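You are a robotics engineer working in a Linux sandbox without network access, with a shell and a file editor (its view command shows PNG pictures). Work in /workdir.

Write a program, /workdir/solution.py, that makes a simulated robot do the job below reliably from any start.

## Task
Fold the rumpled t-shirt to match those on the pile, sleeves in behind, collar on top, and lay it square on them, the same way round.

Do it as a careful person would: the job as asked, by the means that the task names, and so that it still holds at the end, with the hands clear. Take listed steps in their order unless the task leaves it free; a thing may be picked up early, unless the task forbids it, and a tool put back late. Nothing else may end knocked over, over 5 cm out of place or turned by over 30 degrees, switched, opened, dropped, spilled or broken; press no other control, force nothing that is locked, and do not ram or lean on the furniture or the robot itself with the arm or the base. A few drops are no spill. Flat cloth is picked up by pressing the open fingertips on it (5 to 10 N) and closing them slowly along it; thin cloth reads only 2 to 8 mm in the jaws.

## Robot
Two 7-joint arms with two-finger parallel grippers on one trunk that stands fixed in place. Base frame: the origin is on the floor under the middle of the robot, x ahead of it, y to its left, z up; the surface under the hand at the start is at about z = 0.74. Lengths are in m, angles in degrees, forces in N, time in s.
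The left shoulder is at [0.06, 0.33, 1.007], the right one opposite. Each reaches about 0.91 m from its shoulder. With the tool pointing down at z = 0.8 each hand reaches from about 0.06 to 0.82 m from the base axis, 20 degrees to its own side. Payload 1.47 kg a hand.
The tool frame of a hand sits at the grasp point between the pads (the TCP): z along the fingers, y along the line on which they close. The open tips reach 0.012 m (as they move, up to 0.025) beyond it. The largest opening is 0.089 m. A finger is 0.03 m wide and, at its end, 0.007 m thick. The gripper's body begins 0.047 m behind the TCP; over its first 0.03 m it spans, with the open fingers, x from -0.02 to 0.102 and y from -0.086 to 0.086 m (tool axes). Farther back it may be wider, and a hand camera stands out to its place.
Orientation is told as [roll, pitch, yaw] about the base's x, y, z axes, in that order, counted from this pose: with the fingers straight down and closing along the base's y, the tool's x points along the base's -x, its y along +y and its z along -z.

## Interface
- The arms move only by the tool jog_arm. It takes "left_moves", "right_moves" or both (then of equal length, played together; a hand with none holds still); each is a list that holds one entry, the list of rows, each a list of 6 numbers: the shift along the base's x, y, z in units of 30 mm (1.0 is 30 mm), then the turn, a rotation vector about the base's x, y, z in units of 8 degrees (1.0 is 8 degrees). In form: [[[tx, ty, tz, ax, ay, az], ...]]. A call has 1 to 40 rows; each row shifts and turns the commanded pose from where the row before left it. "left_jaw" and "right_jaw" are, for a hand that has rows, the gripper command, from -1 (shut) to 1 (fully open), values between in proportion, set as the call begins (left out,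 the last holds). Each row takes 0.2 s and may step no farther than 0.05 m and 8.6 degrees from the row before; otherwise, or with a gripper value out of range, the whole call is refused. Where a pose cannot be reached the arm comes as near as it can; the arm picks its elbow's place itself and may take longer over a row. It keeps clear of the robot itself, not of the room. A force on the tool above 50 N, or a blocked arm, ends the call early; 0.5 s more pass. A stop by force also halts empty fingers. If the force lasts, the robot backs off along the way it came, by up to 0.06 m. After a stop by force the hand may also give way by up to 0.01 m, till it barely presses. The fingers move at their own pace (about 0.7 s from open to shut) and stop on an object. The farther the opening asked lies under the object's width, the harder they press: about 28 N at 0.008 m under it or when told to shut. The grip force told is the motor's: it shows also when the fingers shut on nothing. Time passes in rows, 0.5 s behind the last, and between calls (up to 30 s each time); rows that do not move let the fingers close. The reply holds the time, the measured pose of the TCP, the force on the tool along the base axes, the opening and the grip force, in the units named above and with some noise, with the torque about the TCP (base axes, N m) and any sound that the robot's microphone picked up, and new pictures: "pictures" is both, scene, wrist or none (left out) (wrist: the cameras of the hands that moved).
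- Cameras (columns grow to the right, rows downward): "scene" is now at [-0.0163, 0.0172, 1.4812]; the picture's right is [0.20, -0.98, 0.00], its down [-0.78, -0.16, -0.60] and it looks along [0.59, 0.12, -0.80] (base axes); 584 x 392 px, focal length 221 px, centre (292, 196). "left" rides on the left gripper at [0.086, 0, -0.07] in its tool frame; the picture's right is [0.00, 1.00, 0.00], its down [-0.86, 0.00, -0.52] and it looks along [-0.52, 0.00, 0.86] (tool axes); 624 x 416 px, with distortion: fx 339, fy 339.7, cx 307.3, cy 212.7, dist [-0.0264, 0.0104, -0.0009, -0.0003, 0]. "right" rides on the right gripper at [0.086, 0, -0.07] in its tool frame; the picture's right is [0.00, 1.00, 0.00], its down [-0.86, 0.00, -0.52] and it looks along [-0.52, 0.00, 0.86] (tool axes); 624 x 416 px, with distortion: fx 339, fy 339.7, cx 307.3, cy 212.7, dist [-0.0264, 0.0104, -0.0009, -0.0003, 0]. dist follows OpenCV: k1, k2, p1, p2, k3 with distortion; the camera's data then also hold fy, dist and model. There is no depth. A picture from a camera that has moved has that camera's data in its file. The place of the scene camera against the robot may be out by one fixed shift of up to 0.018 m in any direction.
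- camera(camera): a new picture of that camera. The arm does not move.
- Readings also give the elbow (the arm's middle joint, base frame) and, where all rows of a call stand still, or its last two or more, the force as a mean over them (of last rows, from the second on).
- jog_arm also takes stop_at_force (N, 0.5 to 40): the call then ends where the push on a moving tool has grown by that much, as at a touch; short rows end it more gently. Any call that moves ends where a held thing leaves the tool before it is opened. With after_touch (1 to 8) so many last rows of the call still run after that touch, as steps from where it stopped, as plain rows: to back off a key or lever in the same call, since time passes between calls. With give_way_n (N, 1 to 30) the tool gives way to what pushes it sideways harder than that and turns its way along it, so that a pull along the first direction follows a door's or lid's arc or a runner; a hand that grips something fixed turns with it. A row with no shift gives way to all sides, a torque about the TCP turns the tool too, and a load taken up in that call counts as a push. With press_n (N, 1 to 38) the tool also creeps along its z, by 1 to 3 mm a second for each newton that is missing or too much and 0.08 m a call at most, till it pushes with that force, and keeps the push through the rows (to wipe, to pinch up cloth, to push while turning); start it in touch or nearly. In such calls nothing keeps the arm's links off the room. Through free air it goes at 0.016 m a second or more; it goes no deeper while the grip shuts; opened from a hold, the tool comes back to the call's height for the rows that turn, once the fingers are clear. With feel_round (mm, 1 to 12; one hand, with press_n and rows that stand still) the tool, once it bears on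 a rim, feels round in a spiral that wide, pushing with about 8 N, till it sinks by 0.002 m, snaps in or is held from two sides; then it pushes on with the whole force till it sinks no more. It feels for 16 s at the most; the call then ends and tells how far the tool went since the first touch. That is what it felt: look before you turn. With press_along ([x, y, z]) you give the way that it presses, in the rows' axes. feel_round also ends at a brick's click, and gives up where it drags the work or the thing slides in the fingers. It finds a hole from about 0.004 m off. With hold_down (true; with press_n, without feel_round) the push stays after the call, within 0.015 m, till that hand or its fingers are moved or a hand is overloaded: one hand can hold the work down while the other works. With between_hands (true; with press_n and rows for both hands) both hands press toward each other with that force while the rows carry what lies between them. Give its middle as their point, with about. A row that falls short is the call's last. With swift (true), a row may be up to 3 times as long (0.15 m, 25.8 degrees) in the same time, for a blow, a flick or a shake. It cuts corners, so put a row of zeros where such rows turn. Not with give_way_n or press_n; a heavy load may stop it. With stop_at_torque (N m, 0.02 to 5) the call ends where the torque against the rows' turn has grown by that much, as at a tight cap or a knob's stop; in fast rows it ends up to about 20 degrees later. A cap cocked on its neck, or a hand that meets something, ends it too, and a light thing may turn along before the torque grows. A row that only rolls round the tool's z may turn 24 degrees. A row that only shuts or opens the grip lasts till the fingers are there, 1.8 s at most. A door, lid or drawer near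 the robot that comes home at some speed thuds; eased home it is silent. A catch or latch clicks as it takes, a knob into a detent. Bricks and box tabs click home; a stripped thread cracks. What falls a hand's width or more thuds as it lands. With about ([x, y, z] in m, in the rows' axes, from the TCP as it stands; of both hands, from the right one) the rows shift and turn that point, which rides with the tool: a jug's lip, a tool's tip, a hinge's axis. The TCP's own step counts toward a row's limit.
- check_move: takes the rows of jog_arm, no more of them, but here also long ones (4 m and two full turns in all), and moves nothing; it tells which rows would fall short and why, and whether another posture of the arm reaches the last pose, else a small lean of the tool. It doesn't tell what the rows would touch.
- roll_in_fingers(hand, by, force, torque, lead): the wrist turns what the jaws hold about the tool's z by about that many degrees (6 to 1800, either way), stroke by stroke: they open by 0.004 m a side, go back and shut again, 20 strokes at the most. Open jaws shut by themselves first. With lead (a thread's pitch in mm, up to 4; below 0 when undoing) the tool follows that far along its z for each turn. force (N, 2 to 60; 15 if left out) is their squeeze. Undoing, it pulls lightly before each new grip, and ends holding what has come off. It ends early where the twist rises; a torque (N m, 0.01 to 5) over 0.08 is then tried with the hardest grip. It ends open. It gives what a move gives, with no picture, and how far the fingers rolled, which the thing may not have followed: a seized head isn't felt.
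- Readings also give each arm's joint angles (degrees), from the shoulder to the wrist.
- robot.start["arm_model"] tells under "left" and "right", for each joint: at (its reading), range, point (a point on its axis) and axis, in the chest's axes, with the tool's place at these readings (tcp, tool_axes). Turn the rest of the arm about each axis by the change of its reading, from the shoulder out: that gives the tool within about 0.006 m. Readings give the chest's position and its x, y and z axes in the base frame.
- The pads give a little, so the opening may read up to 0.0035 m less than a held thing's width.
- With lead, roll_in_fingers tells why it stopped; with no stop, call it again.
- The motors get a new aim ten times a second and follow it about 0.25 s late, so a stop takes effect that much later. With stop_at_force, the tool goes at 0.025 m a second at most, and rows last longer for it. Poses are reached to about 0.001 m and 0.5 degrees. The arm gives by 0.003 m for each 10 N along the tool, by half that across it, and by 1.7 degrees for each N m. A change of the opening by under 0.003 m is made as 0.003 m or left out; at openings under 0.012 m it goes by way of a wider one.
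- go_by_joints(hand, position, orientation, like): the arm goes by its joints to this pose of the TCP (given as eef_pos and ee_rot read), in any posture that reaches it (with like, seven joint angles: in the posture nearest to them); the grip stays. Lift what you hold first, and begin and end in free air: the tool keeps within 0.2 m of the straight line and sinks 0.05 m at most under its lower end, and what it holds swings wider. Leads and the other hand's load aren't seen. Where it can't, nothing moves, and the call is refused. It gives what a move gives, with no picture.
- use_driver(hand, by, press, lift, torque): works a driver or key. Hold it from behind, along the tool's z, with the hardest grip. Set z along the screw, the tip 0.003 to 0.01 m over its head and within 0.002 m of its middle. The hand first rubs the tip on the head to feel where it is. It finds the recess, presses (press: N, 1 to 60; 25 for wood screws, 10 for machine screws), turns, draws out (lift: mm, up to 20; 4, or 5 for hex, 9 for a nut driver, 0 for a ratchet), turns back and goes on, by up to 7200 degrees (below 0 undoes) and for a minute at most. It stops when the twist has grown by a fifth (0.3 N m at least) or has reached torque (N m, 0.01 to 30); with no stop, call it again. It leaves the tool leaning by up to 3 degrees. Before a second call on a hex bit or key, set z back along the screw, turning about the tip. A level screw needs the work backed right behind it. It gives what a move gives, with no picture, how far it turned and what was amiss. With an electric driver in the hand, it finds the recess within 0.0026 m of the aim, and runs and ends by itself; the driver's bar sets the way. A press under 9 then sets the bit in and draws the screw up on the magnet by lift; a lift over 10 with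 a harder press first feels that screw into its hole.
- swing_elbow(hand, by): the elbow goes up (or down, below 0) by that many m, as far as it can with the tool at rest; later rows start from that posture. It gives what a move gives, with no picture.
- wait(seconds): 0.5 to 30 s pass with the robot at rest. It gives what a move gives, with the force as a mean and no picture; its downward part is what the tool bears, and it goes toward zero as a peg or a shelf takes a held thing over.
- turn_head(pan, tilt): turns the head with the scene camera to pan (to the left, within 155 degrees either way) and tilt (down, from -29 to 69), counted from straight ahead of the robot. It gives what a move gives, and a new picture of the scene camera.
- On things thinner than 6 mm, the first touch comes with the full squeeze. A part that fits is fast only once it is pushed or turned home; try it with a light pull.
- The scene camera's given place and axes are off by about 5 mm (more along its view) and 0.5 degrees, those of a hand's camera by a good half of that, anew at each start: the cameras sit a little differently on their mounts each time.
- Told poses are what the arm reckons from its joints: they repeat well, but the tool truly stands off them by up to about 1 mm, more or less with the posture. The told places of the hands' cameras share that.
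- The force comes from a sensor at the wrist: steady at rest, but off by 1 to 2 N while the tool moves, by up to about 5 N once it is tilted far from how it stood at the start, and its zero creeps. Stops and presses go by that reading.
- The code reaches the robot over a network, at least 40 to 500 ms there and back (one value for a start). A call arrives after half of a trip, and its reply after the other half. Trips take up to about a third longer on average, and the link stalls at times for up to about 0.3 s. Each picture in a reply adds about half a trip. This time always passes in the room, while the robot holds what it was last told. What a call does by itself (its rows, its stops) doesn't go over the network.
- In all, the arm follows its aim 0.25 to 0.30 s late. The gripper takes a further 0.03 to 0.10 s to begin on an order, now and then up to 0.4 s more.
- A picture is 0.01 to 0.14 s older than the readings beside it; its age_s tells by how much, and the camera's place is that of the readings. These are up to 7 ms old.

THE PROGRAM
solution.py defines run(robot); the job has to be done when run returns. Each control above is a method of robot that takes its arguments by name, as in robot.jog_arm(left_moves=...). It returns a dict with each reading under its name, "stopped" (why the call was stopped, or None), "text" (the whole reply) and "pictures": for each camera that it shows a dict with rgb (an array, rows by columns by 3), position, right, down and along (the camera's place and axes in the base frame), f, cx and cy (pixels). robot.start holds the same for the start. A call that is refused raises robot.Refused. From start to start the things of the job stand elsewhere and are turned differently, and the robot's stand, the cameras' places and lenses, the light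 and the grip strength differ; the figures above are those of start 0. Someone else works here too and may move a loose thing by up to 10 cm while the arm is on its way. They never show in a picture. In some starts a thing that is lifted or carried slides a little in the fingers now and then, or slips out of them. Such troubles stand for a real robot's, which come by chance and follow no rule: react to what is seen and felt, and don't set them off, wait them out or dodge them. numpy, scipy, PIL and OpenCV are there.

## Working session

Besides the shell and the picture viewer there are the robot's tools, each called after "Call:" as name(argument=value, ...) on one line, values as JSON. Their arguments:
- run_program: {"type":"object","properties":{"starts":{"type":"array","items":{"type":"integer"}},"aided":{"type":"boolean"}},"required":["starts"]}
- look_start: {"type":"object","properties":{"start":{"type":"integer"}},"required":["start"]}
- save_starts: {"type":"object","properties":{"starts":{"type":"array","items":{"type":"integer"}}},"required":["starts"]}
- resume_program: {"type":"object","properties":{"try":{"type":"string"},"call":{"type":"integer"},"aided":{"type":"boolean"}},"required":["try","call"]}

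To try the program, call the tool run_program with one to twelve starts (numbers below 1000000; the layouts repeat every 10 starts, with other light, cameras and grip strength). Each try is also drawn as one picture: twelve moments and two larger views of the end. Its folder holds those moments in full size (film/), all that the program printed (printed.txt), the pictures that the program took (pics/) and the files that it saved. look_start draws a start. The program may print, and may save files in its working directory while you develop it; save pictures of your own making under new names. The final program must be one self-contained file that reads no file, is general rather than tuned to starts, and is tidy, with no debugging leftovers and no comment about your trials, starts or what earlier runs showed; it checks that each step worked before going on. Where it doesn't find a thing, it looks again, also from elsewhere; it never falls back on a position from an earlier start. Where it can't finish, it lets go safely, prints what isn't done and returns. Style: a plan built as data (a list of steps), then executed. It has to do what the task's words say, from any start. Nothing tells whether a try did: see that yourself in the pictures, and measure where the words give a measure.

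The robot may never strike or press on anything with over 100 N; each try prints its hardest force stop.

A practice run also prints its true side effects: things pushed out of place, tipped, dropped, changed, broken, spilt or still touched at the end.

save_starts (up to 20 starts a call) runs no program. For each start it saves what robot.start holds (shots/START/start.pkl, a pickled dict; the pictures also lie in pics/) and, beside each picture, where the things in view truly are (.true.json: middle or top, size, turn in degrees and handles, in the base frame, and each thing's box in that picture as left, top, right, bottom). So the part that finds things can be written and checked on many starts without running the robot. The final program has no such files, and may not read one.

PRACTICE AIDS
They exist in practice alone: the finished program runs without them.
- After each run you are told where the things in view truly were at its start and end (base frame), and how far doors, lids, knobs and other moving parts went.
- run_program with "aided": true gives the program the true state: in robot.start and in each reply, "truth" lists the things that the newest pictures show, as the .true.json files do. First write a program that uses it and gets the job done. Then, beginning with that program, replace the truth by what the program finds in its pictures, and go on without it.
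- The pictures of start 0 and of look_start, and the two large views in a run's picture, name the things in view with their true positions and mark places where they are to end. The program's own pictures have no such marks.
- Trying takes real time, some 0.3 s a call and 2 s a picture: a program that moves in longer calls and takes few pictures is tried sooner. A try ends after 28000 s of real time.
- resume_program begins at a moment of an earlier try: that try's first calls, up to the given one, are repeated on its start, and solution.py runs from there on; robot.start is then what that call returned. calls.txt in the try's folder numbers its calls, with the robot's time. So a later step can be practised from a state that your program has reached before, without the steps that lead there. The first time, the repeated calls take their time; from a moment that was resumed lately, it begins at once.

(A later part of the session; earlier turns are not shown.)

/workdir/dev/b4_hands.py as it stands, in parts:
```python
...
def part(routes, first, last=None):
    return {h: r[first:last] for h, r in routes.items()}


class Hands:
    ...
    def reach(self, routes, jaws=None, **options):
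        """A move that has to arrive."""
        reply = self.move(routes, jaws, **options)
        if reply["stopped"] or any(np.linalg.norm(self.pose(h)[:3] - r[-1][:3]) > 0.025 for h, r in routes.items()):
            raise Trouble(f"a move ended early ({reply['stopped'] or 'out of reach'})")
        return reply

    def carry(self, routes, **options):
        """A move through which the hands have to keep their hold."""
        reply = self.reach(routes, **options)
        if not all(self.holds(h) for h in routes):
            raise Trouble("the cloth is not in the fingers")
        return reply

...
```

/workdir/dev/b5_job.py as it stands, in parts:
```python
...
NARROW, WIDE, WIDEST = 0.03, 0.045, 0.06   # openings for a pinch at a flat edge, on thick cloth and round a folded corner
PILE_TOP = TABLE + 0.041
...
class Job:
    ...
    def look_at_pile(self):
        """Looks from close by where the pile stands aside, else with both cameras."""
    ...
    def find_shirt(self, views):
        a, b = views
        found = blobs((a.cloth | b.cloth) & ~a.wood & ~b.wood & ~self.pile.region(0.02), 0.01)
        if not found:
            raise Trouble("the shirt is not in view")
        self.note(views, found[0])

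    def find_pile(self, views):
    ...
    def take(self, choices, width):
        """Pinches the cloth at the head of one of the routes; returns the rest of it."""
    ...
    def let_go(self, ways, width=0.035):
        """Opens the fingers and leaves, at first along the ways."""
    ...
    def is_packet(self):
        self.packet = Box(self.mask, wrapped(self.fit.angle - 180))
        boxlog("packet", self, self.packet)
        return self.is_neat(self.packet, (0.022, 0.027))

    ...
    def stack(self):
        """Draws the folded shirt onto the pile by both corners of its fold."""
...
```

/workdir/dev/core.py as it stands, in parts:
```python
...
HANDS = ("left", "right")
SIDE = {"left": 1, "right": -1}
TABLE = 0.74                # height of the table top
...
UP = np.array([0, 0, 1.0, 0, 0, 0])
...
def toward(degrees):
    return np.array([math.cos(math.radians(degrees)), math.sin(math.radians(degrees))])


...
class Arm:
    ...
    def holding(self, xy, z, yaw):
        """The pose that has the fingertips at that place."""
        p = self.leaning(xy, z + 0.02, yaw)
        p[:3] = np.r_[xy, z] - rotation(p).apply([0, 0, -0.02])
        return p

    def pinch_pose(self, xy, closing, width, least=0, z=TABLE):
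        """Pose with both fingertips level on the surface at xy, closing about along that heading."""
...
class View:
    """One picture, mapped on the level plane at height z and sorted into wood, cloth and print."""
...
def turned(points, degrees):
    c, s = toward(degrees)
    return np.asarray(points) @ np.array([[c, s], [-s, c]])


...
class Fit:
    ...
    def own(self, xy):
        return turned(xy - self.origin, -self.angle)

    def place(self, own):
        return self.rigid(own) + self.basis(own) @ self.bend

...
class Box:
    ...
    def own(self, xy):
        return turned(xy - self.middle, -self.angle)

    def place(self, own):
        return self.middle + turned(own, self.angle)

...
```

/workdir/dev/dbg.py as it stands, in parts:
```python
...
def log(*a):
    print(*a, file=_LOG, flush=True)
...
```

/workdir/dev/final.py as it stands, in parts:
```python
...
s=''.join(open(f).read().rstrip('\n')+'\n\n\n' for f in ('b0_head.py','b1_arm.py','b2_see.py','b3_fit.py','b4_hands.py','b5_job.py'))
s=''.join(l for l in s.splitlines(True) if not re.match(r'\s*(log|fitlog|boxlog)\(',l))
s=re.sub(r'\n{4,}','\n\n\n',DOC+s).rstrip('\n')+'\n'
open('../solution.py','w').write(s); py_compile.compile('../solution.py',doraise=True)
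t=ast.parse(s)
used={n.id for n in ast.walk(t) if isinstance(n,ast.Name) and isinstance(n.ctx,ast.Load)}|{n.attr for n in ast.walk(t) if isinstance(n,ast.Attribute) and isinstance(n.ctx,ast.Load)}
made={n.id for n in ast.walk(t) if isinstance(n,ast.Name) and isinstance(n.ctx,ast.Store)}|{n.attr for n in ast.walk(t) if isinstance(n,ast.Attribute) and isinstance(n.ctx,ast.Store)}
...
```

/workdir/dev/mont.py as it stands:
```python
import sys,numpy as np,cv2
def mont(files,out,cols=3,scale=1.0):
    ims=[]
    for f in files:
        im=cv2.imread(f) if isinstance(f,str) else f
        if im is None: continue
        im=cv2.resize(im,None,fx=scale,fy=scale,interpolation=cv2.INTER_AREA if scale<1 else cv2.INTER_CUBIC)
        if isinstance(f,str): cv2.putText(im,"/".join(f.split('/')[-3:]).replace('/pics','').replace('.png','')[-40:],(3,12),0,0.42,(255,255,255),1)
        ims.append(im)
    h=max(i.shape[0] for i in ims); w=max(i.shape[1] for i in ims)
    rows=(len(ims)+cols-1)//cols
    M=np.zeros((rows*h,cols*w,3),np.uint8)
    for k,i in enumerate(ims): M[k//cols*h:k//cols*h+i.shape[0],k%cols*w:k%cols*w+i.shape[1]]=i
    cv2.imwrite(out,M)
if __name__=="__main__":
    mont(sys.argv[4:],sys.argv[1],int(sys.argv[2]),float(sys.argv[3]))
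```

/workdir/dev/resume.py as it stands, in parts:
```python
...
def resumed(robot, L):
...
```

View /tmp/m.png

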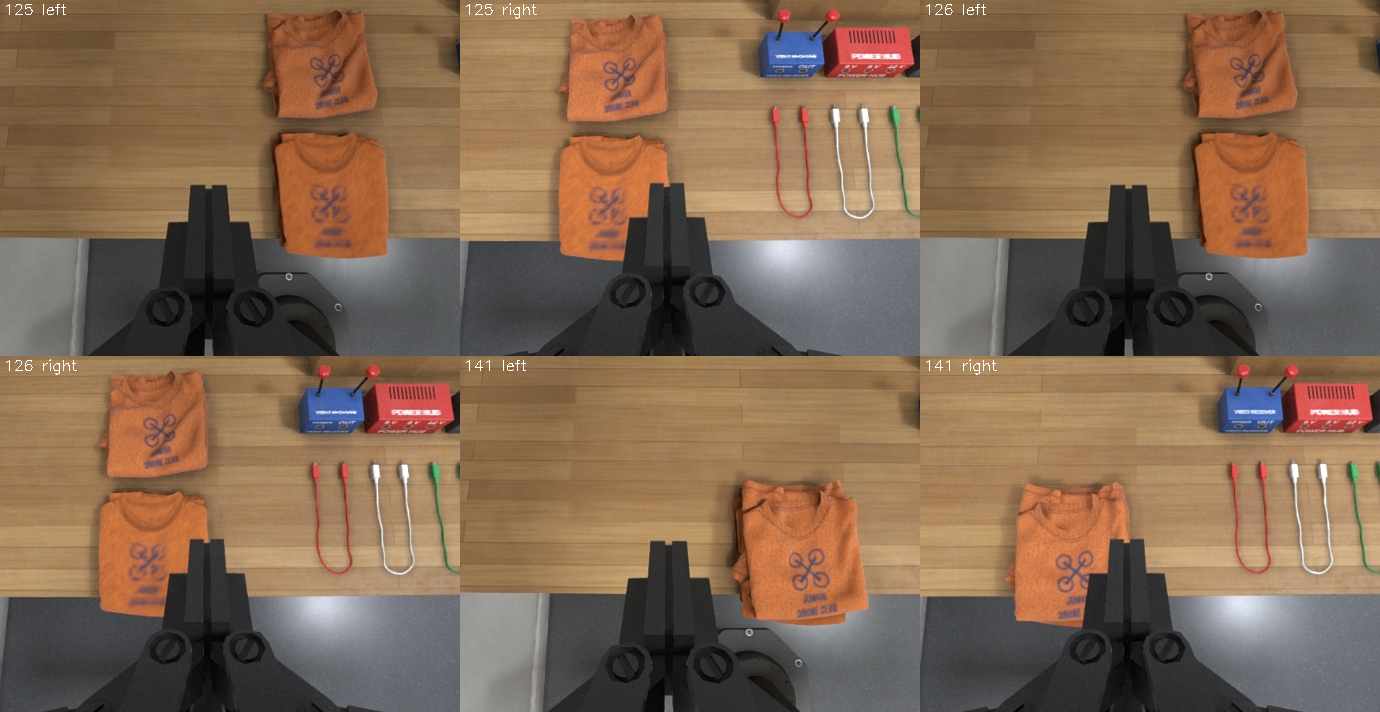

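```bash
cd /workdir/dev; wc -l ../runs/051_start101/calls.txt; sed -n 95,130p ../runs/051_start101/calls.txt | tr '\n' ';'; echo; ls ../runs/051_start101/pics | grep png | tr '\n' ' '; cat exp.sh x_draw.py; cat dbg_tail.py; cat build.sh
```

```text
127 ../runs/051_start101/calls.txt
95 234.2 s go_by_joints;96 235.7 s jog_arm;97 236.9 s jog_arm;98 239.5 s go_by_joints;99 241.4 s go_by_joints;100 243.7 s jog_arm;101 245.6 s jog_arm;102 246.8 s jog_arm;103 249.3 s jog_arm;104 250.4 s jog_arm;105 254.0 s jog_arm;106 255.9 s jog_arm;107 257.2 s jog_arm;108 259.5 s go_by_joints;109 261.5 s go_by_joints;110 262.7 s jog_arm;111 265.9 s go_by_joints;112 267.6 s jog_arm;113 276.2 s jog_arm;114 285.7 s jog_arm;115 292.0 s jog_arm;116 293.6 s jog_arm;117 295.9 s jog_arm;118 299.3 s go_by_joints;119 300.6 s jog_arm;120 303.6 s go_by_joints;121 305.5 s jog_arm;122 308.6 s jog_arm;123 313.4 s jog_arm;124 315.3 s jog_arm;125 316.7 s jog_arm;126 318.9 s go_by_joints;127 320.2 s jog_arm;
000_left.png 000_right.png 000_scene.png 004_left.png 004_right.png 006_left.png 010_left.png 010_right.png 030_left.png 030_right.png 050_left.png 050_right.png 069_left.png 069_right.png 084_left.png 084_right.png 099_left.png 099_right.png 113_left.png 113_right.png 116_left.png 125_left.png 125_right.png 126_left.png 126_right.png 141_left.png 141_right.png 152_left.png 152_right.png 161_left.png #!/bin/bash
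# exp.sh FILE "dict(...)"
cd /workdir/dev
cat b0_head.py b1_arm.py b2_see.py b3_fit.py > core.py
cat core.py b4_hands.py dbg.py b5_job.py resume.py $1 > ../solution.py
echo "V.update($2)" >> ../solution.py
python3 -m py_compile ../solution.py
V = {}
def begin(robot):
    t = round(robot.start["time"], 1)
    J = resumed(robot, STATES[t][0])
    J.pile_at = np.array(STATES[t][1]); J.home = J.pile; J.pile_moved = True
    views = [View(robot.start["pictures"][h]) for h in HANDS]
    J.find_pile(views); J.find_shirt(views)
    class F: angle = 180
    J.fit = F
    J.is_packet()
    return J

def stack(self):
    packet, pile = self.packet, self.pile
    width, inset = V["grip"]
    def route(hand, closing):
        arm, out = self.arm[hand], toward(packet.angle + 139 * SIDE[hand])
        rays = packet.edge - packet.middle
        xy = packet.edge[np.argmax(rays @ out - 3 * np.abs(rays @ turned(out, 90)))] - out * inset
        grip = arm.pinch_pose(xy, packet.angle + closing * SIDE[hand], width) + UP * 0.006
        (end, y), yaw = packet.own(xy), grip[3] + pile.angle - packet.angle
        over = *V["over"], (end + V["end"], 0.022)
        return [grip, arm.holding(xy, TABLE + V["lift"], grip[3])] + [arm.holding(pile.place([x, y]), PILE_TOP + z, yaw) for x, z in over]
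    routes = self.take(({h: route(h, closing) for h in HANDS} for closing in (139, 160, 180)), width)
    self.on_pile, self.patted = True, False
    if V["split"]:
        for i in range(len(routes["left"])):
            self.hands.carry(part(routes, i, i + 1), speed=V["speed"], pictures="both" if i in (0, 1, 2) else "none")
    else:
        self.hands.carry(routes, speed=V["speed"])
    self.let_go({h: (0, 0) for h in HANDS})

def experiment(robot):
    J = begin(robot)
    log("STEP draw it onto the pile")
    stack(J)
    J.look_at_pile()
    log("STEP pat it smooth"); log("END None")
V.update(grip=(0.045, 0.02), over=((0.12, 0.05), (0, 0.055), (-0.06, 0.04)), end=0, lift=0.06, speed=0.16, split=False)
STATES = {271.7: (6, [0.472, 0.078]), 266.7: (3, [0.42, 0.015]), 268.2: (5, [0.442, -0.044]), 295.0: (9, [0.4, -0.036]), 247.1: (0, [0.482, 0.012]), 865.2: (8, [0.43, 0.058]), 600.6: (2, [0.416, -0.009]), 232.3: (0, [0.488, -0.0])}


_run = run
def run(robot):
    try:
        _run(robot)
    except BaseException:
        import traceback
        log("ERR", traceback.format_exc())
#!/bin/bash
cd /workdir/dev
cat b0_head.py b1_arm.py b2_see.py b3_fit.py > core.py
cat core.py b4_hands.py dbg.py ${1:-b5_job.py} dbg_tail.py > ../solution.py
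python3 -m py_compile ../solution.py
```

```bash
cd /workdir/dev; cat resume.py; cat dbg.py; cat > x_draw2.py <<'E'
V = {}
def begin(robot):
    J = resumed(robot, V["layout"])
    J.pile_at = np.array(V["at"]); J.home = J.pile; J.pile_moved = True
    views = [View(robot.start["pictures"][h]) for h in HANDS]
    J.find_pile(views); J.find_shirt(views)
    class F: angle = 180
    J.fit = F
    J.is_packet()
    return J

def experiment(robot):
    J = begin(robot)
    call = J.hands.call
    def shown(name, **a):
        if name == "jog_arm": a["pictures"] = "both"
        return call(name, **a)
    J.hands.call = shown
    log("STEP draw it onto the pile")
    J.stack()
    J.hands.call = call
    J.look_at_pile()
    log("STEP pat it smooth"); log("END None")
E
./exp.sh x_draw2.py "dict(layout=1, at=[0.485,0.075])"
```

```text
# ---- resume harness
ARM0 = {'arm_model': {'left': {'at': [51.68, -31.92, -17.38, 121.56, -9.06, 89.19, -143.02], 'range': [[-175.0, 175.0], [-116.0, 118.0], [-175.0, 175.0], [-3.0, 181.0], [-175.0, 175.0], [-95.0, 178.0], [-175.0, 175.0]], 'point': [[0.06, 0.33, 0.0], [0.06, 0.33, 0.0], [-0.0361, 0.4515, 0.2487], [0.0026, 0.4279, 0.2752], [0.2846, 0.2313, 0.3468], [0.2846, 0.2313, 0.3468], [0.3453, 0.1856, 0.2498]], 'axis': [[0.0, 0.0, -1.0], [0.7845, 0.6201, 0.0], [0.3279, -0.4148, -0.8488], [0.5914, 0.7907, -0.158], [-0.7993, 0.6007, 0.0142], [0.6008, 0.7994, -0.0005], [0.0003, 0.0004, 1.0]], 'slides': [False, False, False, False, False, False, False], 'tcp': [0.3453, 0.1855, 0.1], 'tool_axes': [[-1.0, -0.0009, 0.0003], [-0.0009, 1.0, -0.0004], [-0.0003, -0.0004, -1.0]]}, 'right': {'at': [24.33, 0.55, 4.17, 104.36, -0.06, 75.12, -151.56], 'range': [[-175.0, 175.0], [-116.0, 118.0], [-175.0, 175.0], [-3.0, 181.0], [-175.0, 175.0], [-95.0, 178.0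], [-175.0, 175.0]], 'point': [[0.06, -0.33, 0.0], [0.06, -0.33, 0.0], [0.0626, -0.3288, 0.293], [0.1087, -0.3038, 0.2925], [0.4171, -0.1363, 0.2793], [0.4171, -0.1363, 0.2793], [0.4838, -0.1001, 0.1823]], 'axis': [[0.0, 0.0, 1.0], [-0.412, 0.9112, 0.0], [0.0087, 0.0039, 1.0], [-0.4772, 0.8788, 0.0007], [0.8491, 0.4613, -0.2572], [-0.4775, 0.8786, -0.0004], [-0.0002, -0.0005, -1.0]], 'slides': [False, False, False, False, False, False, False], 'tcp': [0.4838, -0.1002, 0.0325], 'tool_axes': [[-1.0, -0.0013, 0.0002], [-0.0013, 1.0, -0.0005], [-0.0002, -0.0005, -1.0]]}}, 'chest position': [-0.0001, -0.0001, 1.0071]}
LAY = {0:(0.35,0.69,(0.555,0.507),-0.33),4:(0.35,0.69,(0.555,0.507),-0.33),1:(0.40,0.79,(0.604,0.607),-0.23),2:(0.25,0.69,(0.454,0.507),-0.33),3:(0.25,0.59,(0.454,0.407),-0.43),5:(0.30,0.54,(0.504,0.357),-0.48),6:(0.35,0.79,(0.555,0.607),-0.23),7:(0.30,0.79,(0.504,0.607),-0.23),8:(0.30,0.79,(0.504,0.607),-0.23),9:(0.20,0.54,(0.404,0.357),-0.48)}
def resumed(robot, L):
    class P:
        start = {**ARM0, **robot.start}
        def __getattr__(s, k): return getattr(robot, k)
    J = Job(P()); f, w, p, r = LAY[L]
    rect = np.array([[-.114, -.104], [.114, -.104], [.114, .104], [-.114, .104]])
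    class B: front = f; wall = w; left = p[1] - 0.11; right = r; pile_at = np.array(p); middle = (left + r) / 2; pile_mask = drawn(rect * 1.25 + p + [0.01, 0.03])
    J.bench = b = B; J.hands.wall, J.near, J.middle = w, max(f + 0.02, 0.33), b.middle
    J.width = 0.216; J.centre = float(np.clip(0, b.right + 0.3, b.left - 0.3))
    J.pile = Box(drawn(rect + p + [0, 0.003]), 0)
    return J
def run(robot):
    try:
        log("variant", V)
        experiment(robot)
    except Exception:
        import traceback
        log("ERR", traceback.format_exc())

# ---- development only
import time, pickle, os
_LOG = open("log.txt", "w")
def log(*a):
    print(*a, file=_LOG, flush=True)
_call = Hands.call
_N = [0]
def _logged(self, name, **k):
    t = time.time(); o = _call(self, name, **k); _N[0] += 1; l = self.now
    log(_N[0], name, "t", l["time"], "real %.1f" % (time.time() - t), "stop", o.get("stopped"),
        *[f"|{h[0]} {l[h+'_eef_pos']} {l[h+'_ee_rot']} F{l[h+'_wrist_force']} o{l[h+'_opening']} g{l[h+'_gripper_force']} E{l[h+'_elbow']} J{l[h+'_joint angles']}" for h in HANDS])
    extra = [x for x in o["text"].split("\n") if ":" not in x[:28] and not x.startswith(("stopped", "left joints allow", "right joints allow"))]
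    if extra: log("   text", extra)
    for t in o.get("truth", []) or []:
        if "own_corners" in t: log("   truth", {a: t[a] for a in t if a not in ("name", "box")})
        elif 'folded' in t['name'] and o.get('pictures'): log('   piletruth', {a: t[a] for a in t if a not in ('name', 'box')})
    for c, p in (o.get("pictures") or {}).items():
        cv2.imwrite(f"c{_N[0]:03d}_{c}.png", p["rgb"][:, :, ::-1])
        pickle.dump({a: b for a, b in p.items() if a != "rgb"}, open(f"c{_N[0]:03d}_{c}.pkl", "wb"))
    if _N[0] > 520: raise KeyboardInterrupt('enough')
    return o
Hands.call = _logged
def fitlog(f):
    log("fit", f.origin.round(3), round(f.angle, 1), "miss %.4f warp %.4f overlap %.3f" % (f.miss, f.warp, f.overlap))


def boxlog(name, job, b):
    mark = b.own(GRID[job.print].mean(0)).round(3) if job.print.any() else None
    log(name, b.middle.round(3), b.size.round(3), "angle %.1f flare %.1f jut %.3f" % (b.angle, b.flare, b.jut), "print %.4f" % area(job.print), mark,
        "creases %.0f" % (job.creases(~grown(job.print, 0.012)) * 1e4))
```

Call:
resume_program(try="051_start101", call=97, aided=true)

```text
start 101: the program ran to its end; ended at 265 s after 13 calls; force stops 0; side effects: club pile was pushed out of place; picture: runs/052_start101/film.png
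truly, at the start (base frame, m): rumpled orange t-shirt middle [0.662, 0.251, 0.766], its own corners (two of the hem, then the upper outer ends) [[0.611, 0.219, 0.746], [0.63, 0.27, 0.742], [0.677, 0.219, 0.741], [0.637, 0.395, 0.747]], the middle of its top edge [0.695, 0.295, 0.742], 20% lying open; folded orange t-shirt middle [0.605, 0.607, 0.771], turned -89.0 degrees; folded orange t-shirt middle [0.613, 0.612, 0.75], turned -91.0 degrees
truly, at the end (base frame, m): rumpled orange t-shirt middle [0.474, 0.073, 0.792], its own corners (two of the hem, then the upper outer ends) [[0.602, 0.106, 0.792], [0.59, 0.011, 0.792], [0.491, 0.105, 0.791], [0.447, 0.193, 0.778]], the middle of its top edge [0.576, 0.079, 0.789], 29% lying open
```

```bash
cd /workdir/dev; grep -v truth ../runs/052_start101/log.txt | sed 's/ E\[[^]]*\] J\[[^]]*\]//g' | cut -c1-300; grep piletruth ../runs/052_start101/log.txt | cut -c1-160; cat > t3.py <<'E'
import cv2,sys
from mont import mont
ims=[]
for n in sys.argv[2:]:
    im=cv2.imread('../runs/%s/c%s.png'%(sys.argv[1],n))
    if 'scene' in n: im=cv2.resize(im[110:300,200:480],None,fx=2.2,fy=2.2,interpolation=cv2.INTER_CUBIC)
    cv2.putText(im,n,(3,14),0,0.5,(255,255,255),1); ims.append(im)
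mont(ims,'/tmp/m.png',3)
E
python3 t3.py 052_start101 004_left 004_right 004_scene 005_left 005_right 005_scene 007_left 007_right 007_scene
```

```text
variant {'layout': 1, 'at': [0.485, 0.075]}
area 0.0451 print 0.0035
pile [0.487 0.075] [0.228 0.205] angle 0.9 flare 1.6 jut 0.004 print 0.0035 [-0.048  0.008] creases 17
area 0.0459 print 0.0045
packet [0.757 0.078] [0.225 0.208] angle 0.3 flare -2.3 jut 0.014 print 0.0045 [-0.036 -0.013] creases 32
STEP draw it onto the pile
risk 2.58 {'left': (180, [3.0, 26.0, -0.0, 76.0, 0.0, 79.0, 53.0]), 'right': (360, [27.0, 38.0, -0.0, 57.0, 0.0, 78.0, 76.0])}
risk 0.0 {'left': (180, [3.0, 26.0, -0.0, 76.0, 0.0, 79.0, 74.0]), 'right': (360, [27.0, 38.0, -0.0, 57.0, 0.0, 78.0, 97.0])}
1 go_by_joints t 239.7 real 2.0 stop None |l [0.6603, 0.2932, 1.0098] [-0.1, -0.1, -109.5] F[0.2, -0.1, 0.7] o0.0 g17.5 |r [0.426, -0.0282, 1.3001] [-0.1, 42.2, -180.0] F[-0.6, -0.4, 0.2] o0.0 g16.9
2 go_by_joints t 241.6 real 1.4 stop None |l [0.66, 0.2933, 1.0097] [0.0, -0.1, -109.6] F[0.1, -0.2, 0.3] o0.0 g17.2 |r [0.6608, -0.0268, 1.0104] [-5.7, -0.8, 110.4] F[-1.1, 0.0, 0.3] o0.0 g17.1
3 jog_arm t 243.9 real 2.5 stop None |l [0.6659, 0.1598, 0.8281] [0.2, 0.0, -109.8] F[0.1, -0.3, 0.1] o0.0604 g0.0 |r [0.6734, 0.012, 0.8302] [-0.5, -4.8, 110.2] F[0.1, -0.1, -0.1] o0.0604 g0.0
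4 jog_arm t 246.1 real 9.0 stop None |l [0.665, 0.159, 0.7762] [-0.1, 0.0, -109.9] F[0.1, 0.1, 1.9] o0.0604 g0.2 |r [0.6718, 0.0108, 0.7729] [0.0, -4.8, 110.1] F[-0.2, -0.2, 0.8] o0.0604 g0.5
5 jog_arm t 247.6 real 9.4 stop None |l [0.6654, 0.1589, 0.7737] [0.1, 0.0, -109.8] F[-0.2, 0.3, 3.2] o0.0604 g0.2 |r [0.6718, 0.011, 0.7701] [-0.1, -4.8, 110.2] F[-0.8, 0.0, 3.0] o0.0604 g0.2
6 jog_arm t 250.3 real 18.0 stop None |l [0.6669, 0.1577, 0.7746] [0.1, 0.0, -109.7] F[1.9, -0.7, 6.0] o0.0084 g11.9 |r [0.6726, 0.0124, 0.7733] [-0.4, -5.0, 110.5] F[0.4, 2.0, 6.0] o0.0088 g16.6
7 jog_arm t 251.7 real 10.4 stop None |l [0.6621, 0.1589, 0.815] [-0.4, -0.1, -109.7] F[0.7, -2.8, -0.3] o0.008 g11.7 |r [0.6722, 0.0047, 0.8149] [-2.4, -0.9, 110.2] F[-1.1, 3.5, 0.2] o0.008 g15.8
8 jog_arm t 254.8 real 19.5 stop None |l [0.396, 0.1557, 0.8237] [0.3, 0.1, -109.0] F[1.2, -1.4, 0.7] o0.008 g11.6 |r [0.4069, 0.0052, 0.8233] [-0.2, 0.5, 110.8] F[-0.2, 1.4, 0.9] o0.008 g16.2
9 jog_arm t 257.7 real 13.6 stop None |l [0.3953, 0.1552, 0.8821] [0.2, 0.1, -109.0] F[0.3, -0.1, 0.3] o0.0352 g0.0 |r [0.4067, 0.0047, 0.8828] [-0.1, 0.5, 110.8] F[0.0, -0.2, -0.2] o0.0352 g0.2
10 jog_arm t 259.2 real 1.8 stop None |l [0.4396, 0.2931, 1.0105] [0.1, 0.1, -109.1] F[0.2, -0.1, 0.0] o0.0352 g0.0 |r [0.4398, -0.0266, 1.0085] [0.1, -0.1, 111.1] F[-0.2, -0.5, -0.1] o0.0352 g0.0
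11 go_by_joints t 261.8 real 1.2 stop None |l [0.4297, 0.3027, 1.3002] [-0.3, 42.0, 179.8] F[0.1, -1.5, 1.4] o0.0352 g0.0 |r [0.4398, -0.0267, 1.0098] [0.2, -0.1, 111.0] F[-0.5, -0.1, 0.3] o0.0352 g0.0
12 go_by_joints t 263.8 real 0.9 stop None |l [0.4303, 0.3031, 1.2996] [-0.1, 42.0, 180.0] F[0.3, -1.4, 0.9] o0.0352 g0.0 |r [0.4297, -0.0364, 1.3001] [0.3, 42.2, -179.7] F[0.1, -0.6, 0.0] o0.0352 g0.1
13 jog_arm t 265.0 real 1.3 stop None |l [0.4303, 0.3031, 1.2996] [-0.1, 42.0, 180.0] F[0.1, -1.7, 1.0] o0.0 g16.7 |r [0.4297, -0.0364, 1.3001] [0.2, 42.2, -179.8] F[0.0, -0.4, -0.2] o0.0 g16.3
area 0.0505 print 0.0055
pile [0.483 0.067] [0.245 0.212] angle 0.9 flare -3.7 jut 0.018 print 0.0055 [-0.054 -0.007] creases 22
STEP pat it smooth
END None
   piletruth {'centre': [0.496, 0.08, 0.75], 'size': [0.215, 0.244, 0.021], 'yaw': -91.0, 'tilt': 0, 'foot_top_z': [0.738, 0.762]}
   piletruth {'centre': [0.485, 0.077, 0.771], 'size': [0.215, 0.244, 0.021], 'yaw': -91.0, 'tilt': 0, 'foot_top_z': [0.761, 0.781]}
   piletruth {'centre': [0.496, 0.08, 0.75], 'size': [0.215, 0.244, 0.021], 'yaw': -91.0, 'tilt': 0, 'foot_top_z': [0.738, 0.762]}
   piletruth {'centre': [0.485, 0.077, 0.771], 'size': [0.215, 0.244, 0.021], 'yaw': -91.0, 'tilt': 0, 'foot_top_z': [0.761, 0.781]}
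   piletruth {'centre': [0.496, 0.08, 0.75], 'size': [0.215, 0.244, 0.021], 'yaw': -91.0, 'tilt': 0, 'foot_top_z': [0.738, 0.762]}
   piletruth {'centre': [0.485, 0.077, 0.771], 'size': [0.215, 0.244, 0.021], 'yaw': -91.0, 'tilt': 0, 'foot_top_z': [0.761, 0.781]}
   piletruth {'centre': [0.496, 0.08, 0.75], 'size': [0.215, 0.244, 0.021], 'yaw': -91.0, 'tilt': 0, 'foot_top_z': [0.738, 0.762]}
   piletruth {'centre': [0.485, 0.077, 0.771], 'size': [0.215, 0.244, 0.021], 'yaw': -91.0, 'tilt': 0, 'foot_top_z': [0.761, 0.781]}
   piletruth {'centre': [0.496, 0.08, 0.75], 'size': [0.215, 0.244, 0.021], 'yaw': -91.0, 'tilt': 0, 'foot_top_z': [0.738, 0.762]}
   piletruth {'centre': [0.485, 0.077, 0.771], 'size': [0.215, 0.244, 0.021], 'yaw': -91.0, 'tilt': 0, 'foot_top_z': [0.761, 0.781]}
   piletruth {'centre': [0.469, 0.079, 0.771], 'size': [0.215, 0.244, 0.021], 'yaw': -92.0, 'tilt': 0, 'foot_top_z': [0.761, 0.781]}
   piletruth {'centre': [0.495, 0.08, 0.75], 'size': [0.215, 0.244, 0.021], 'yaw': -91.0, 'tilt': 0, 'foot_top_z': [0.738, 0.762]}
   piletruth {'centre': [0.469, 0.079, 0.771], 'size': [0.215, 0.244, 0.021], 'yaw': -92.0, 'tilt': 0, 'foot_top_z': [0.761, 0.781]}
   piletruth {'centre': [0.495, 0.08, 0.75], 'size': [0.215, 0.244, 0.021], 'yaw': -91.0, 'tilt': 0, 'foot_top_z': [0.738, 0.762]}
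   piletruth {'centre': [0.469, 0.079, 0.771], 'size': [0.215, 0.244, 0.021], 'yaw': -92.0, 'tilt': 0, 'foot_top_z': [0.761, 0.781]}
   piletruth {'centre': [0.495, 0.08, 0.75], 'size': [0.215, 0.244, 0.021], 'yaw': -91.0, 'tilt': 0, 'foot_top_z': [0.738, 0.762]}
```

View /tmp/m.png

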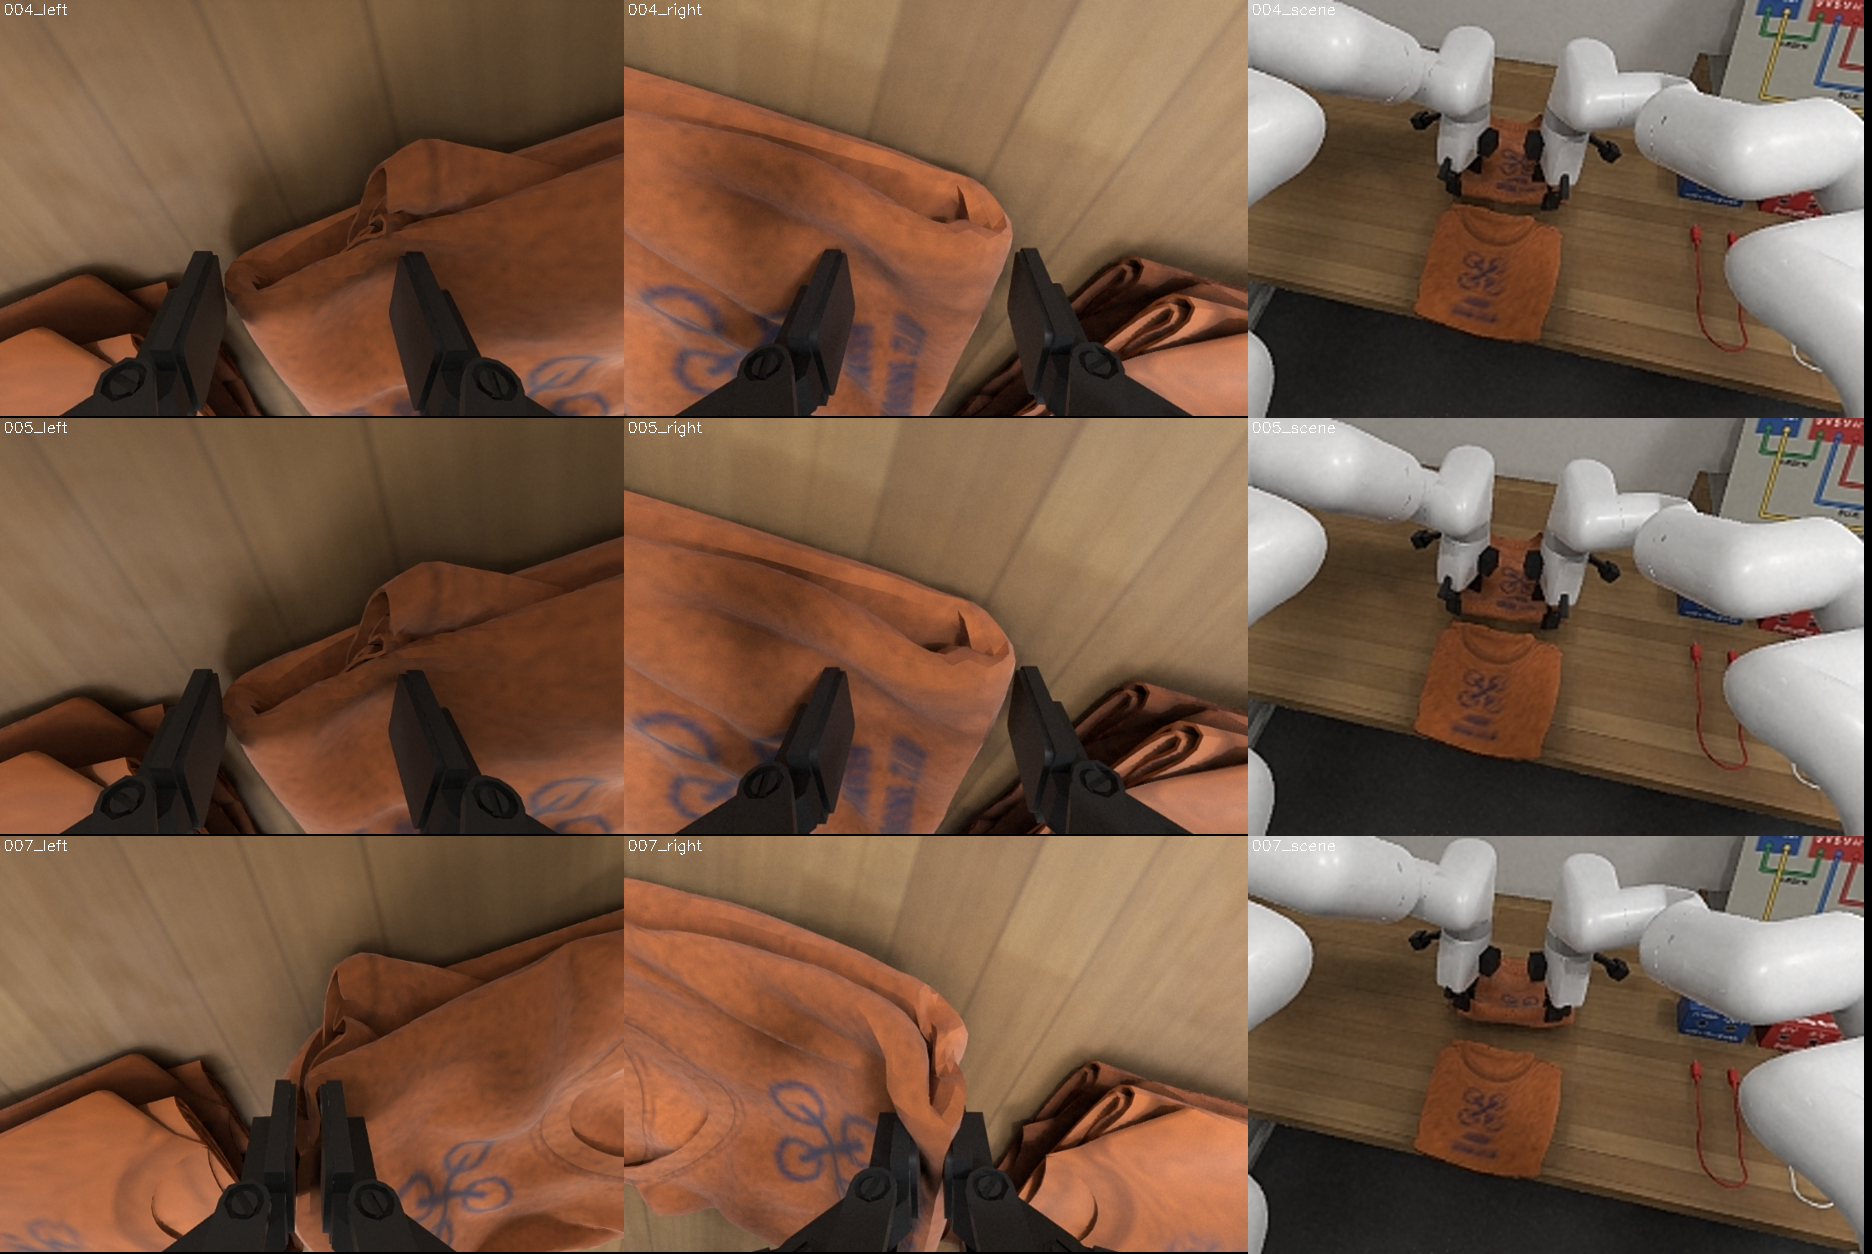

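```bash
cd /workdir/dev; cat > shr.py <<'E'
"""true move of the pile's top shirt against the lower one during each draw"""
import sys,re,ast
num=lambda l:[float(x) for x in re.findall(r'-?\d+\.\d*',l)]
for d in sys.argv[1:]:
    on=False; top=low=None
    for l in open(d+'/log.txt',errors='replace'):
        if l[:1].isdigit(): n=int(l.split()[0])
        elif 'piletruth' in l:
            t=ast.literal_eval(l.split('piletruth')[1].strip())
            if t['centre'][2]>0.76: top=t
            else: low=t
        elif l.startswith('packet'): pk=num(l)
        elif l.startswith('STEP'):
            on='draw it' in l
            if on: b=(top,low); before=pl
        elif l.startswith('pile '):
            pl=num(l)
            if on and b[0] and b[1] and top and low:
                on=False
                print(d[-11:],n,'gap %d'%((pk[0]-pk[2]/2-before[0]-0.118)*1e3),'pk %d'%(pk[2]*1e3),'shear before %d'%((b[0]['centre'][0]-b[1]['centre'][0])*1e3),'top moved',[round((a-c)*1e3) for a,c in zip(top['centre'][:2],b[0]['centre'])],top['yaw']-b[0]['yaw'],'low',round((low['centre'][0]-b[1]['centre'][0])*1e3),'same' if top is b[0] else '', 'len %d'%(pl[2]*1e3))
E
python3 shr.py ../runs/039_* ../runs/044_* ../runs/049_* ../runs/050_*; python3 t3.py 052_start101 008_left 008_right 008_scene 009_left 009_right 009_scene
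```

```text
039_start60 115 gap 29 pk 233 shear before -8 top moved [0, 0] 0.0 low 0 same len 231
039_start61 138 gap 21 pk 226 shear before -9 top moved [0, 0] 0.0 low 0 same len 237
039_start62 116 gap 27 pk 230 shear before -8 top moved [0, 0] 0.0 low 0 same len 244
039_start63 207 gap 35 pk 221 shear before -9 top moved [0, 0] 0.0 low 0 same len 230
039_start64 116 gap 18 pk 216 shear before -8 top moved [0, 0] 0.0 low 0 same len 235
039_start65 114 gap 21 pk 232 shear before -9 top moved [0, 0] 0.0 low 0 same len 242
039_start66 116 gap 25 pk 233 shear before -7 top moved [0, 0] 0.0 low 0 same len 243
039_start67 130 gap 33 pk 230 shear before -9 top moved [0, 0] 0.0 low 0 same len 239
039_start68 119 gap 26 pk 223 shear before -8 top moved [0, 0] 0.0 low 0 same len 232
039_start69 125 gap 49 pk 234 shear before -8 top moved [0, 0] 0.0 low 0 same len 241
044_start70 109 gap 20 pk 223 shear before -7 top moved [0, 0] 0.0 low 0 same len 231
044_start71 190 gap 35 pk 226 shear before -9 top moved [0, 0] 0.0 low 0 same len 238
044_start72 257 gap 26 pk 230 shear before -9 top moved [0, 0] 0.0 low 0 same len 243
044_start73 114 gap 37 pk 224 shear before -8 top moved [0, 0] 0.0 low 0 same len 243
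044_start74 306 gap 29 pk 217 shear before -7 top moved [0, 0] 0.0 low 0 same len 226
044_start75 115 gap 22 pk 215 shear before -9 top moved [0, 0] 0.0 low 0 same len 243
044_start76 117 gap 37 pk 228 shear before -8 top moved [0, 0] 0.0 low 0 same len 249
044_start77 118 gap 25 pk 226 shear before -8 top moved [0, 0] 0.0 low 0 same len 244
044_start78 147 gap 26 pk 234 shear before -9 top moved [0, 0] 0.0 low 0 same len 226
044_start79 117 gap 43 pk 227 shear before -8 top moved [0, 0] 0.0 low 0 same len 252
049_start80 110 gap 28 pk 228 shear before -7 top moved [0, 0] 0.0 low 0 same len 240
049_start81 110 gap 22 pk 214 shear before -9 top moved [0, 0] 0.0 low 0 same len 222
049_start82 117 gap 33 pk 227 shear before -9 top moved [0, 0] 0.0 low 0 same len 240
049_start83 114 gap 39 pk 230 shear before -9 top moved [0, 0] 0.0 low 0 same len 244
049_start84 110 gap 39 pk 225 shear before -7 top moved [0, 0] 0.0 low 0 same len 234
049_start84 289 gap 29 pk 224 shear before -11 top moved [0, 0] 0.0 low 0 same len 235
049_start85 116 gap 19 pk 220 shear before -9 top moved [0, 0] 0.0 low 0 same len 237
049_start86 118 gap 33 pk 231 shear before -7 top moved [0, 0] 0.0 low 0 same len 233
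049_start87 118 gap 30 pk 226 shear before -8 top moved [0, 0] 0.0 low 0 same len 235
049_start88 118 gap 36 pk 226 shear before -8 top moved [0, 0] 0.0 low 0 same len 236
049_start89 116 gap 48 pk 226 shear before -8 top moved [0, 0] 0.0 low 0 same len 239
050_start90 111 gap 20 pk 222 shear before -8 top moved [0, 0] 0.0 low 0 same len 234
050_start92 118 gap 37 pk 235 shear before -8 top moved [0, 0] 0.0 low 0 same len 245
050_start92 320 gap 41 pk 238 shear before -11 top moved [0, 0] 0.0 low 0 same len 240
050_start93 115 gap 43 pk 228 shear before -8 top moved [0, 0] 0.0 low 0 same len 244
050_start94 110 gap 39 pk 221 shear before -7 top moved [0, 0] 0.0 low 0 same len 237
050_start94 270 gap 27 pk 224 shear before -5 top moved [0, 0] 0.0 low 0 same len 239
050_start94 417 gap 32 pk 219 shear before -7 top moved [0, 0] 0.0 low 0 same len 239
050_start96 117 gap 36 pk 231 shear before -8 top moved [0, 0] 0.0 low 0 same len 240
050_start96 271 gap 24 pk 223 shear before -6 top moved [0, 0] 0.0 low 0 same len 236
050_start96 486 gap 18 pk 216 shear before -9 top moved [0, 0] 0.0 low 0 same len 233
050_start97 118 gap 44 pk 232 shear before -8 top moved [0, 0] 0.0 low 0 same len 247
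050_start97 327 gap 51 pk 226 shear before -7 top moved [0, 0] 0.0 low 0 same len 244
050_start98 118 gap 31 pk 232 shear before -8 top moved [0, 0] 0.0 low 0 same len 238
050_start99 145 gap 56 pk 232 shear before -8 top moved [0, 0] 0.0 low 0 same len 254
050_start99 519 gap 45 pk 225 shear before -9 top moved [0, 0] 0.0 low 0 same len 245
```

View /tmp/m.png

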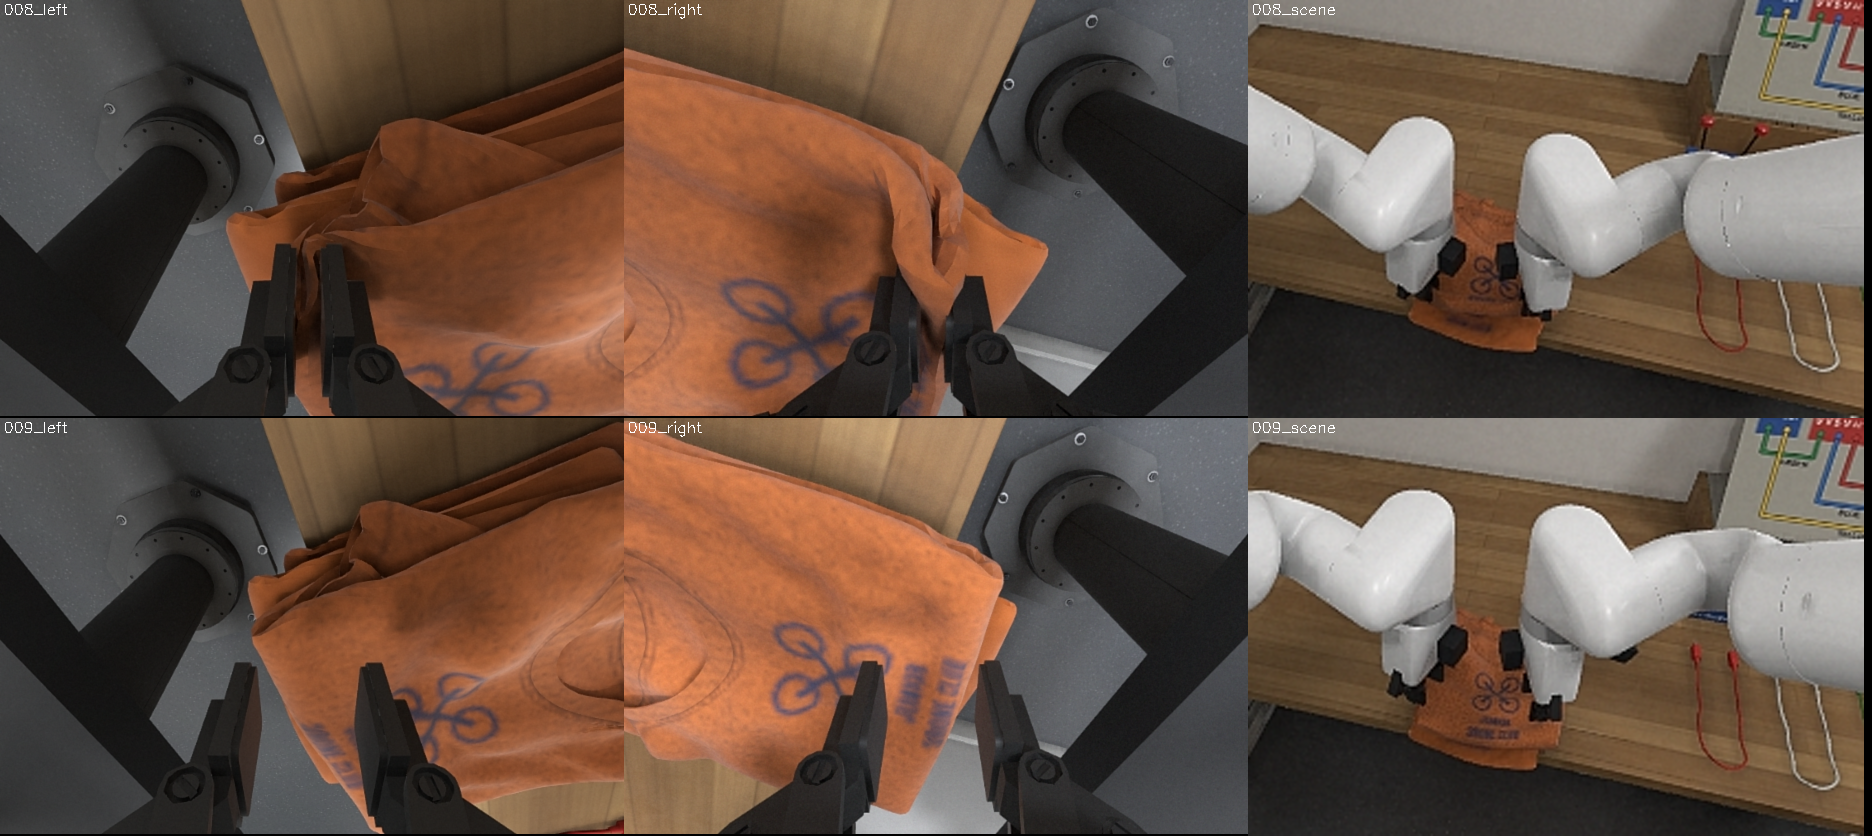

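```bash
cd /workdir/dev; cat > x_draw2.py <<'E'
V = dict(over=((0.12, 0.05), (0, 0.055), (-0.06, 0.04)), last=0.022, end=0, speed=0.16, split=False, wide=0.96)
def begin(robot):
    J = resumed(robot, V["layout"])
    J.pile_at = np.array(V["at"]); J.home = J.pile; J.pile_moved = True
    views = [View(robot.start["pictures"][h]) for h in HANDS]
    J.find_pile(views); J.find_shirt(views)
    class F: angle = 180
    J.fit = F
    J.is_packet()
    return J

def stack(self):
    packet, pile = self.packet, self.pile
    def route(hand, closing):
        arm, out = self.arm[hand], toward(packet.angle + 139 * SIDE[hand])
        rays = packet.edge - packet.middle
        xy = packet.edge[np.argmax(rays @ out - 3 * np.abs(rays @ turned(out, 90)))] - out * 0.02
        grip = arm.pinch_pose(xy, packet.angle + closing * SIDE[hand], WIDEST) + UP * 0.006
        (end, y), yaw = packet.own(xy), grip[3] + pile.angle - packet.angle
        over = *V["over"], (end + V["end"], V["last"])
        return [grip, arm.holding(xy, TABLE + 0.06, grip[3])] + [arm.holding(pile.place([x, V["wide"] * y + 0.003]), PILE_TOP + z, yaw) for x, z in over]
    routes = self.take(({h: route(h, closing) for h in HANDS} for closing in (139, 160, 180)), WIDEST)
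    self.hands.reach(part(routes, 0, 1), speed=0.16)
    self.on_pile, self.patted = True, False
    if V["split"]:
        for i in range(1, len(routes["left"])):
            self.hands.carry(part(routes, i, i + 1), speed=V["speed"], pictures="both")
    else:
        self.hands.carry(part(routes, 1), speed=V["speed"], pictures="both")
    self.let_go({h: (0, 0) for h in HANDS})

def experiment(robot):
    J = begin(robot)
    log("STEP draw it onto the pile")
    stack(J)
    J.look_at_pile()
    log("STEP pat it smooth"); log("END None")
E
./exp.sh x_draw2.py "dict(layout=1, at=[0.485,0.075], split=True, over=((0.12,0.05),(0.06,0.0525),(0,0.055),(-0.03,0.0475),(-0.06,0.04)))"
cat > xl.sh <<'E'
#!/bin/bash
grep -v '   truth' ../runs/$1/log.txt | grep -v "0.75\]" | sed 's/ E\[[^]]*\] J\[[^]]*\]//g; s/, .size.: \[0.215, 0.244, 0.021\]//; s/, .tilt.*//' | grep -v '^area\|^risk\|go_by' | cut -c1-260
E
chmod +x xl.sh
```

```text
(no output)
```

Call:
resume_program(try="051_start101", call=97, aided=true)

```text
start 101: the program ran to its end; ended at 267 s after 18 calls; force stops 0; side effects: club pile was pushed out of place; picture: runs/053_start101/film.png
truly, at the start (base frame, m): rumpled orange t-shirt middle [0.662, 0.251, 0.766], its own corners (two of the hem, then the upper outer ends) [[0.611, 0.219, 0.746], [0.63, 0.27, 0.742], [0.677, 0.219, 0.741], [0.637, 0.395, 0.747]], the middle of its top edge [0.695, 0.295, 0.742], 20% lying open; folded orange t-shirt middle [0.605, 0.607, 0.771], turned -89.0 degrees; folded orange t-shirt middle [0.613, 0.612, 0.75], turned -91.0 degrees
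truly, at the end (base frame, m): rumpled orange t-shirt middle [0.473, 0.074, 0.793], its own corners (two of the hem, then the upper outer ends) [[0.6, 0.107, 0.799], [0.589, 0.011, 0.794], [0.492, 0.106, 0.791], [0.444, 0.189, 0.772]], the middle of its top edge [0.573, 0.083, 0.788], 29% lying open
```

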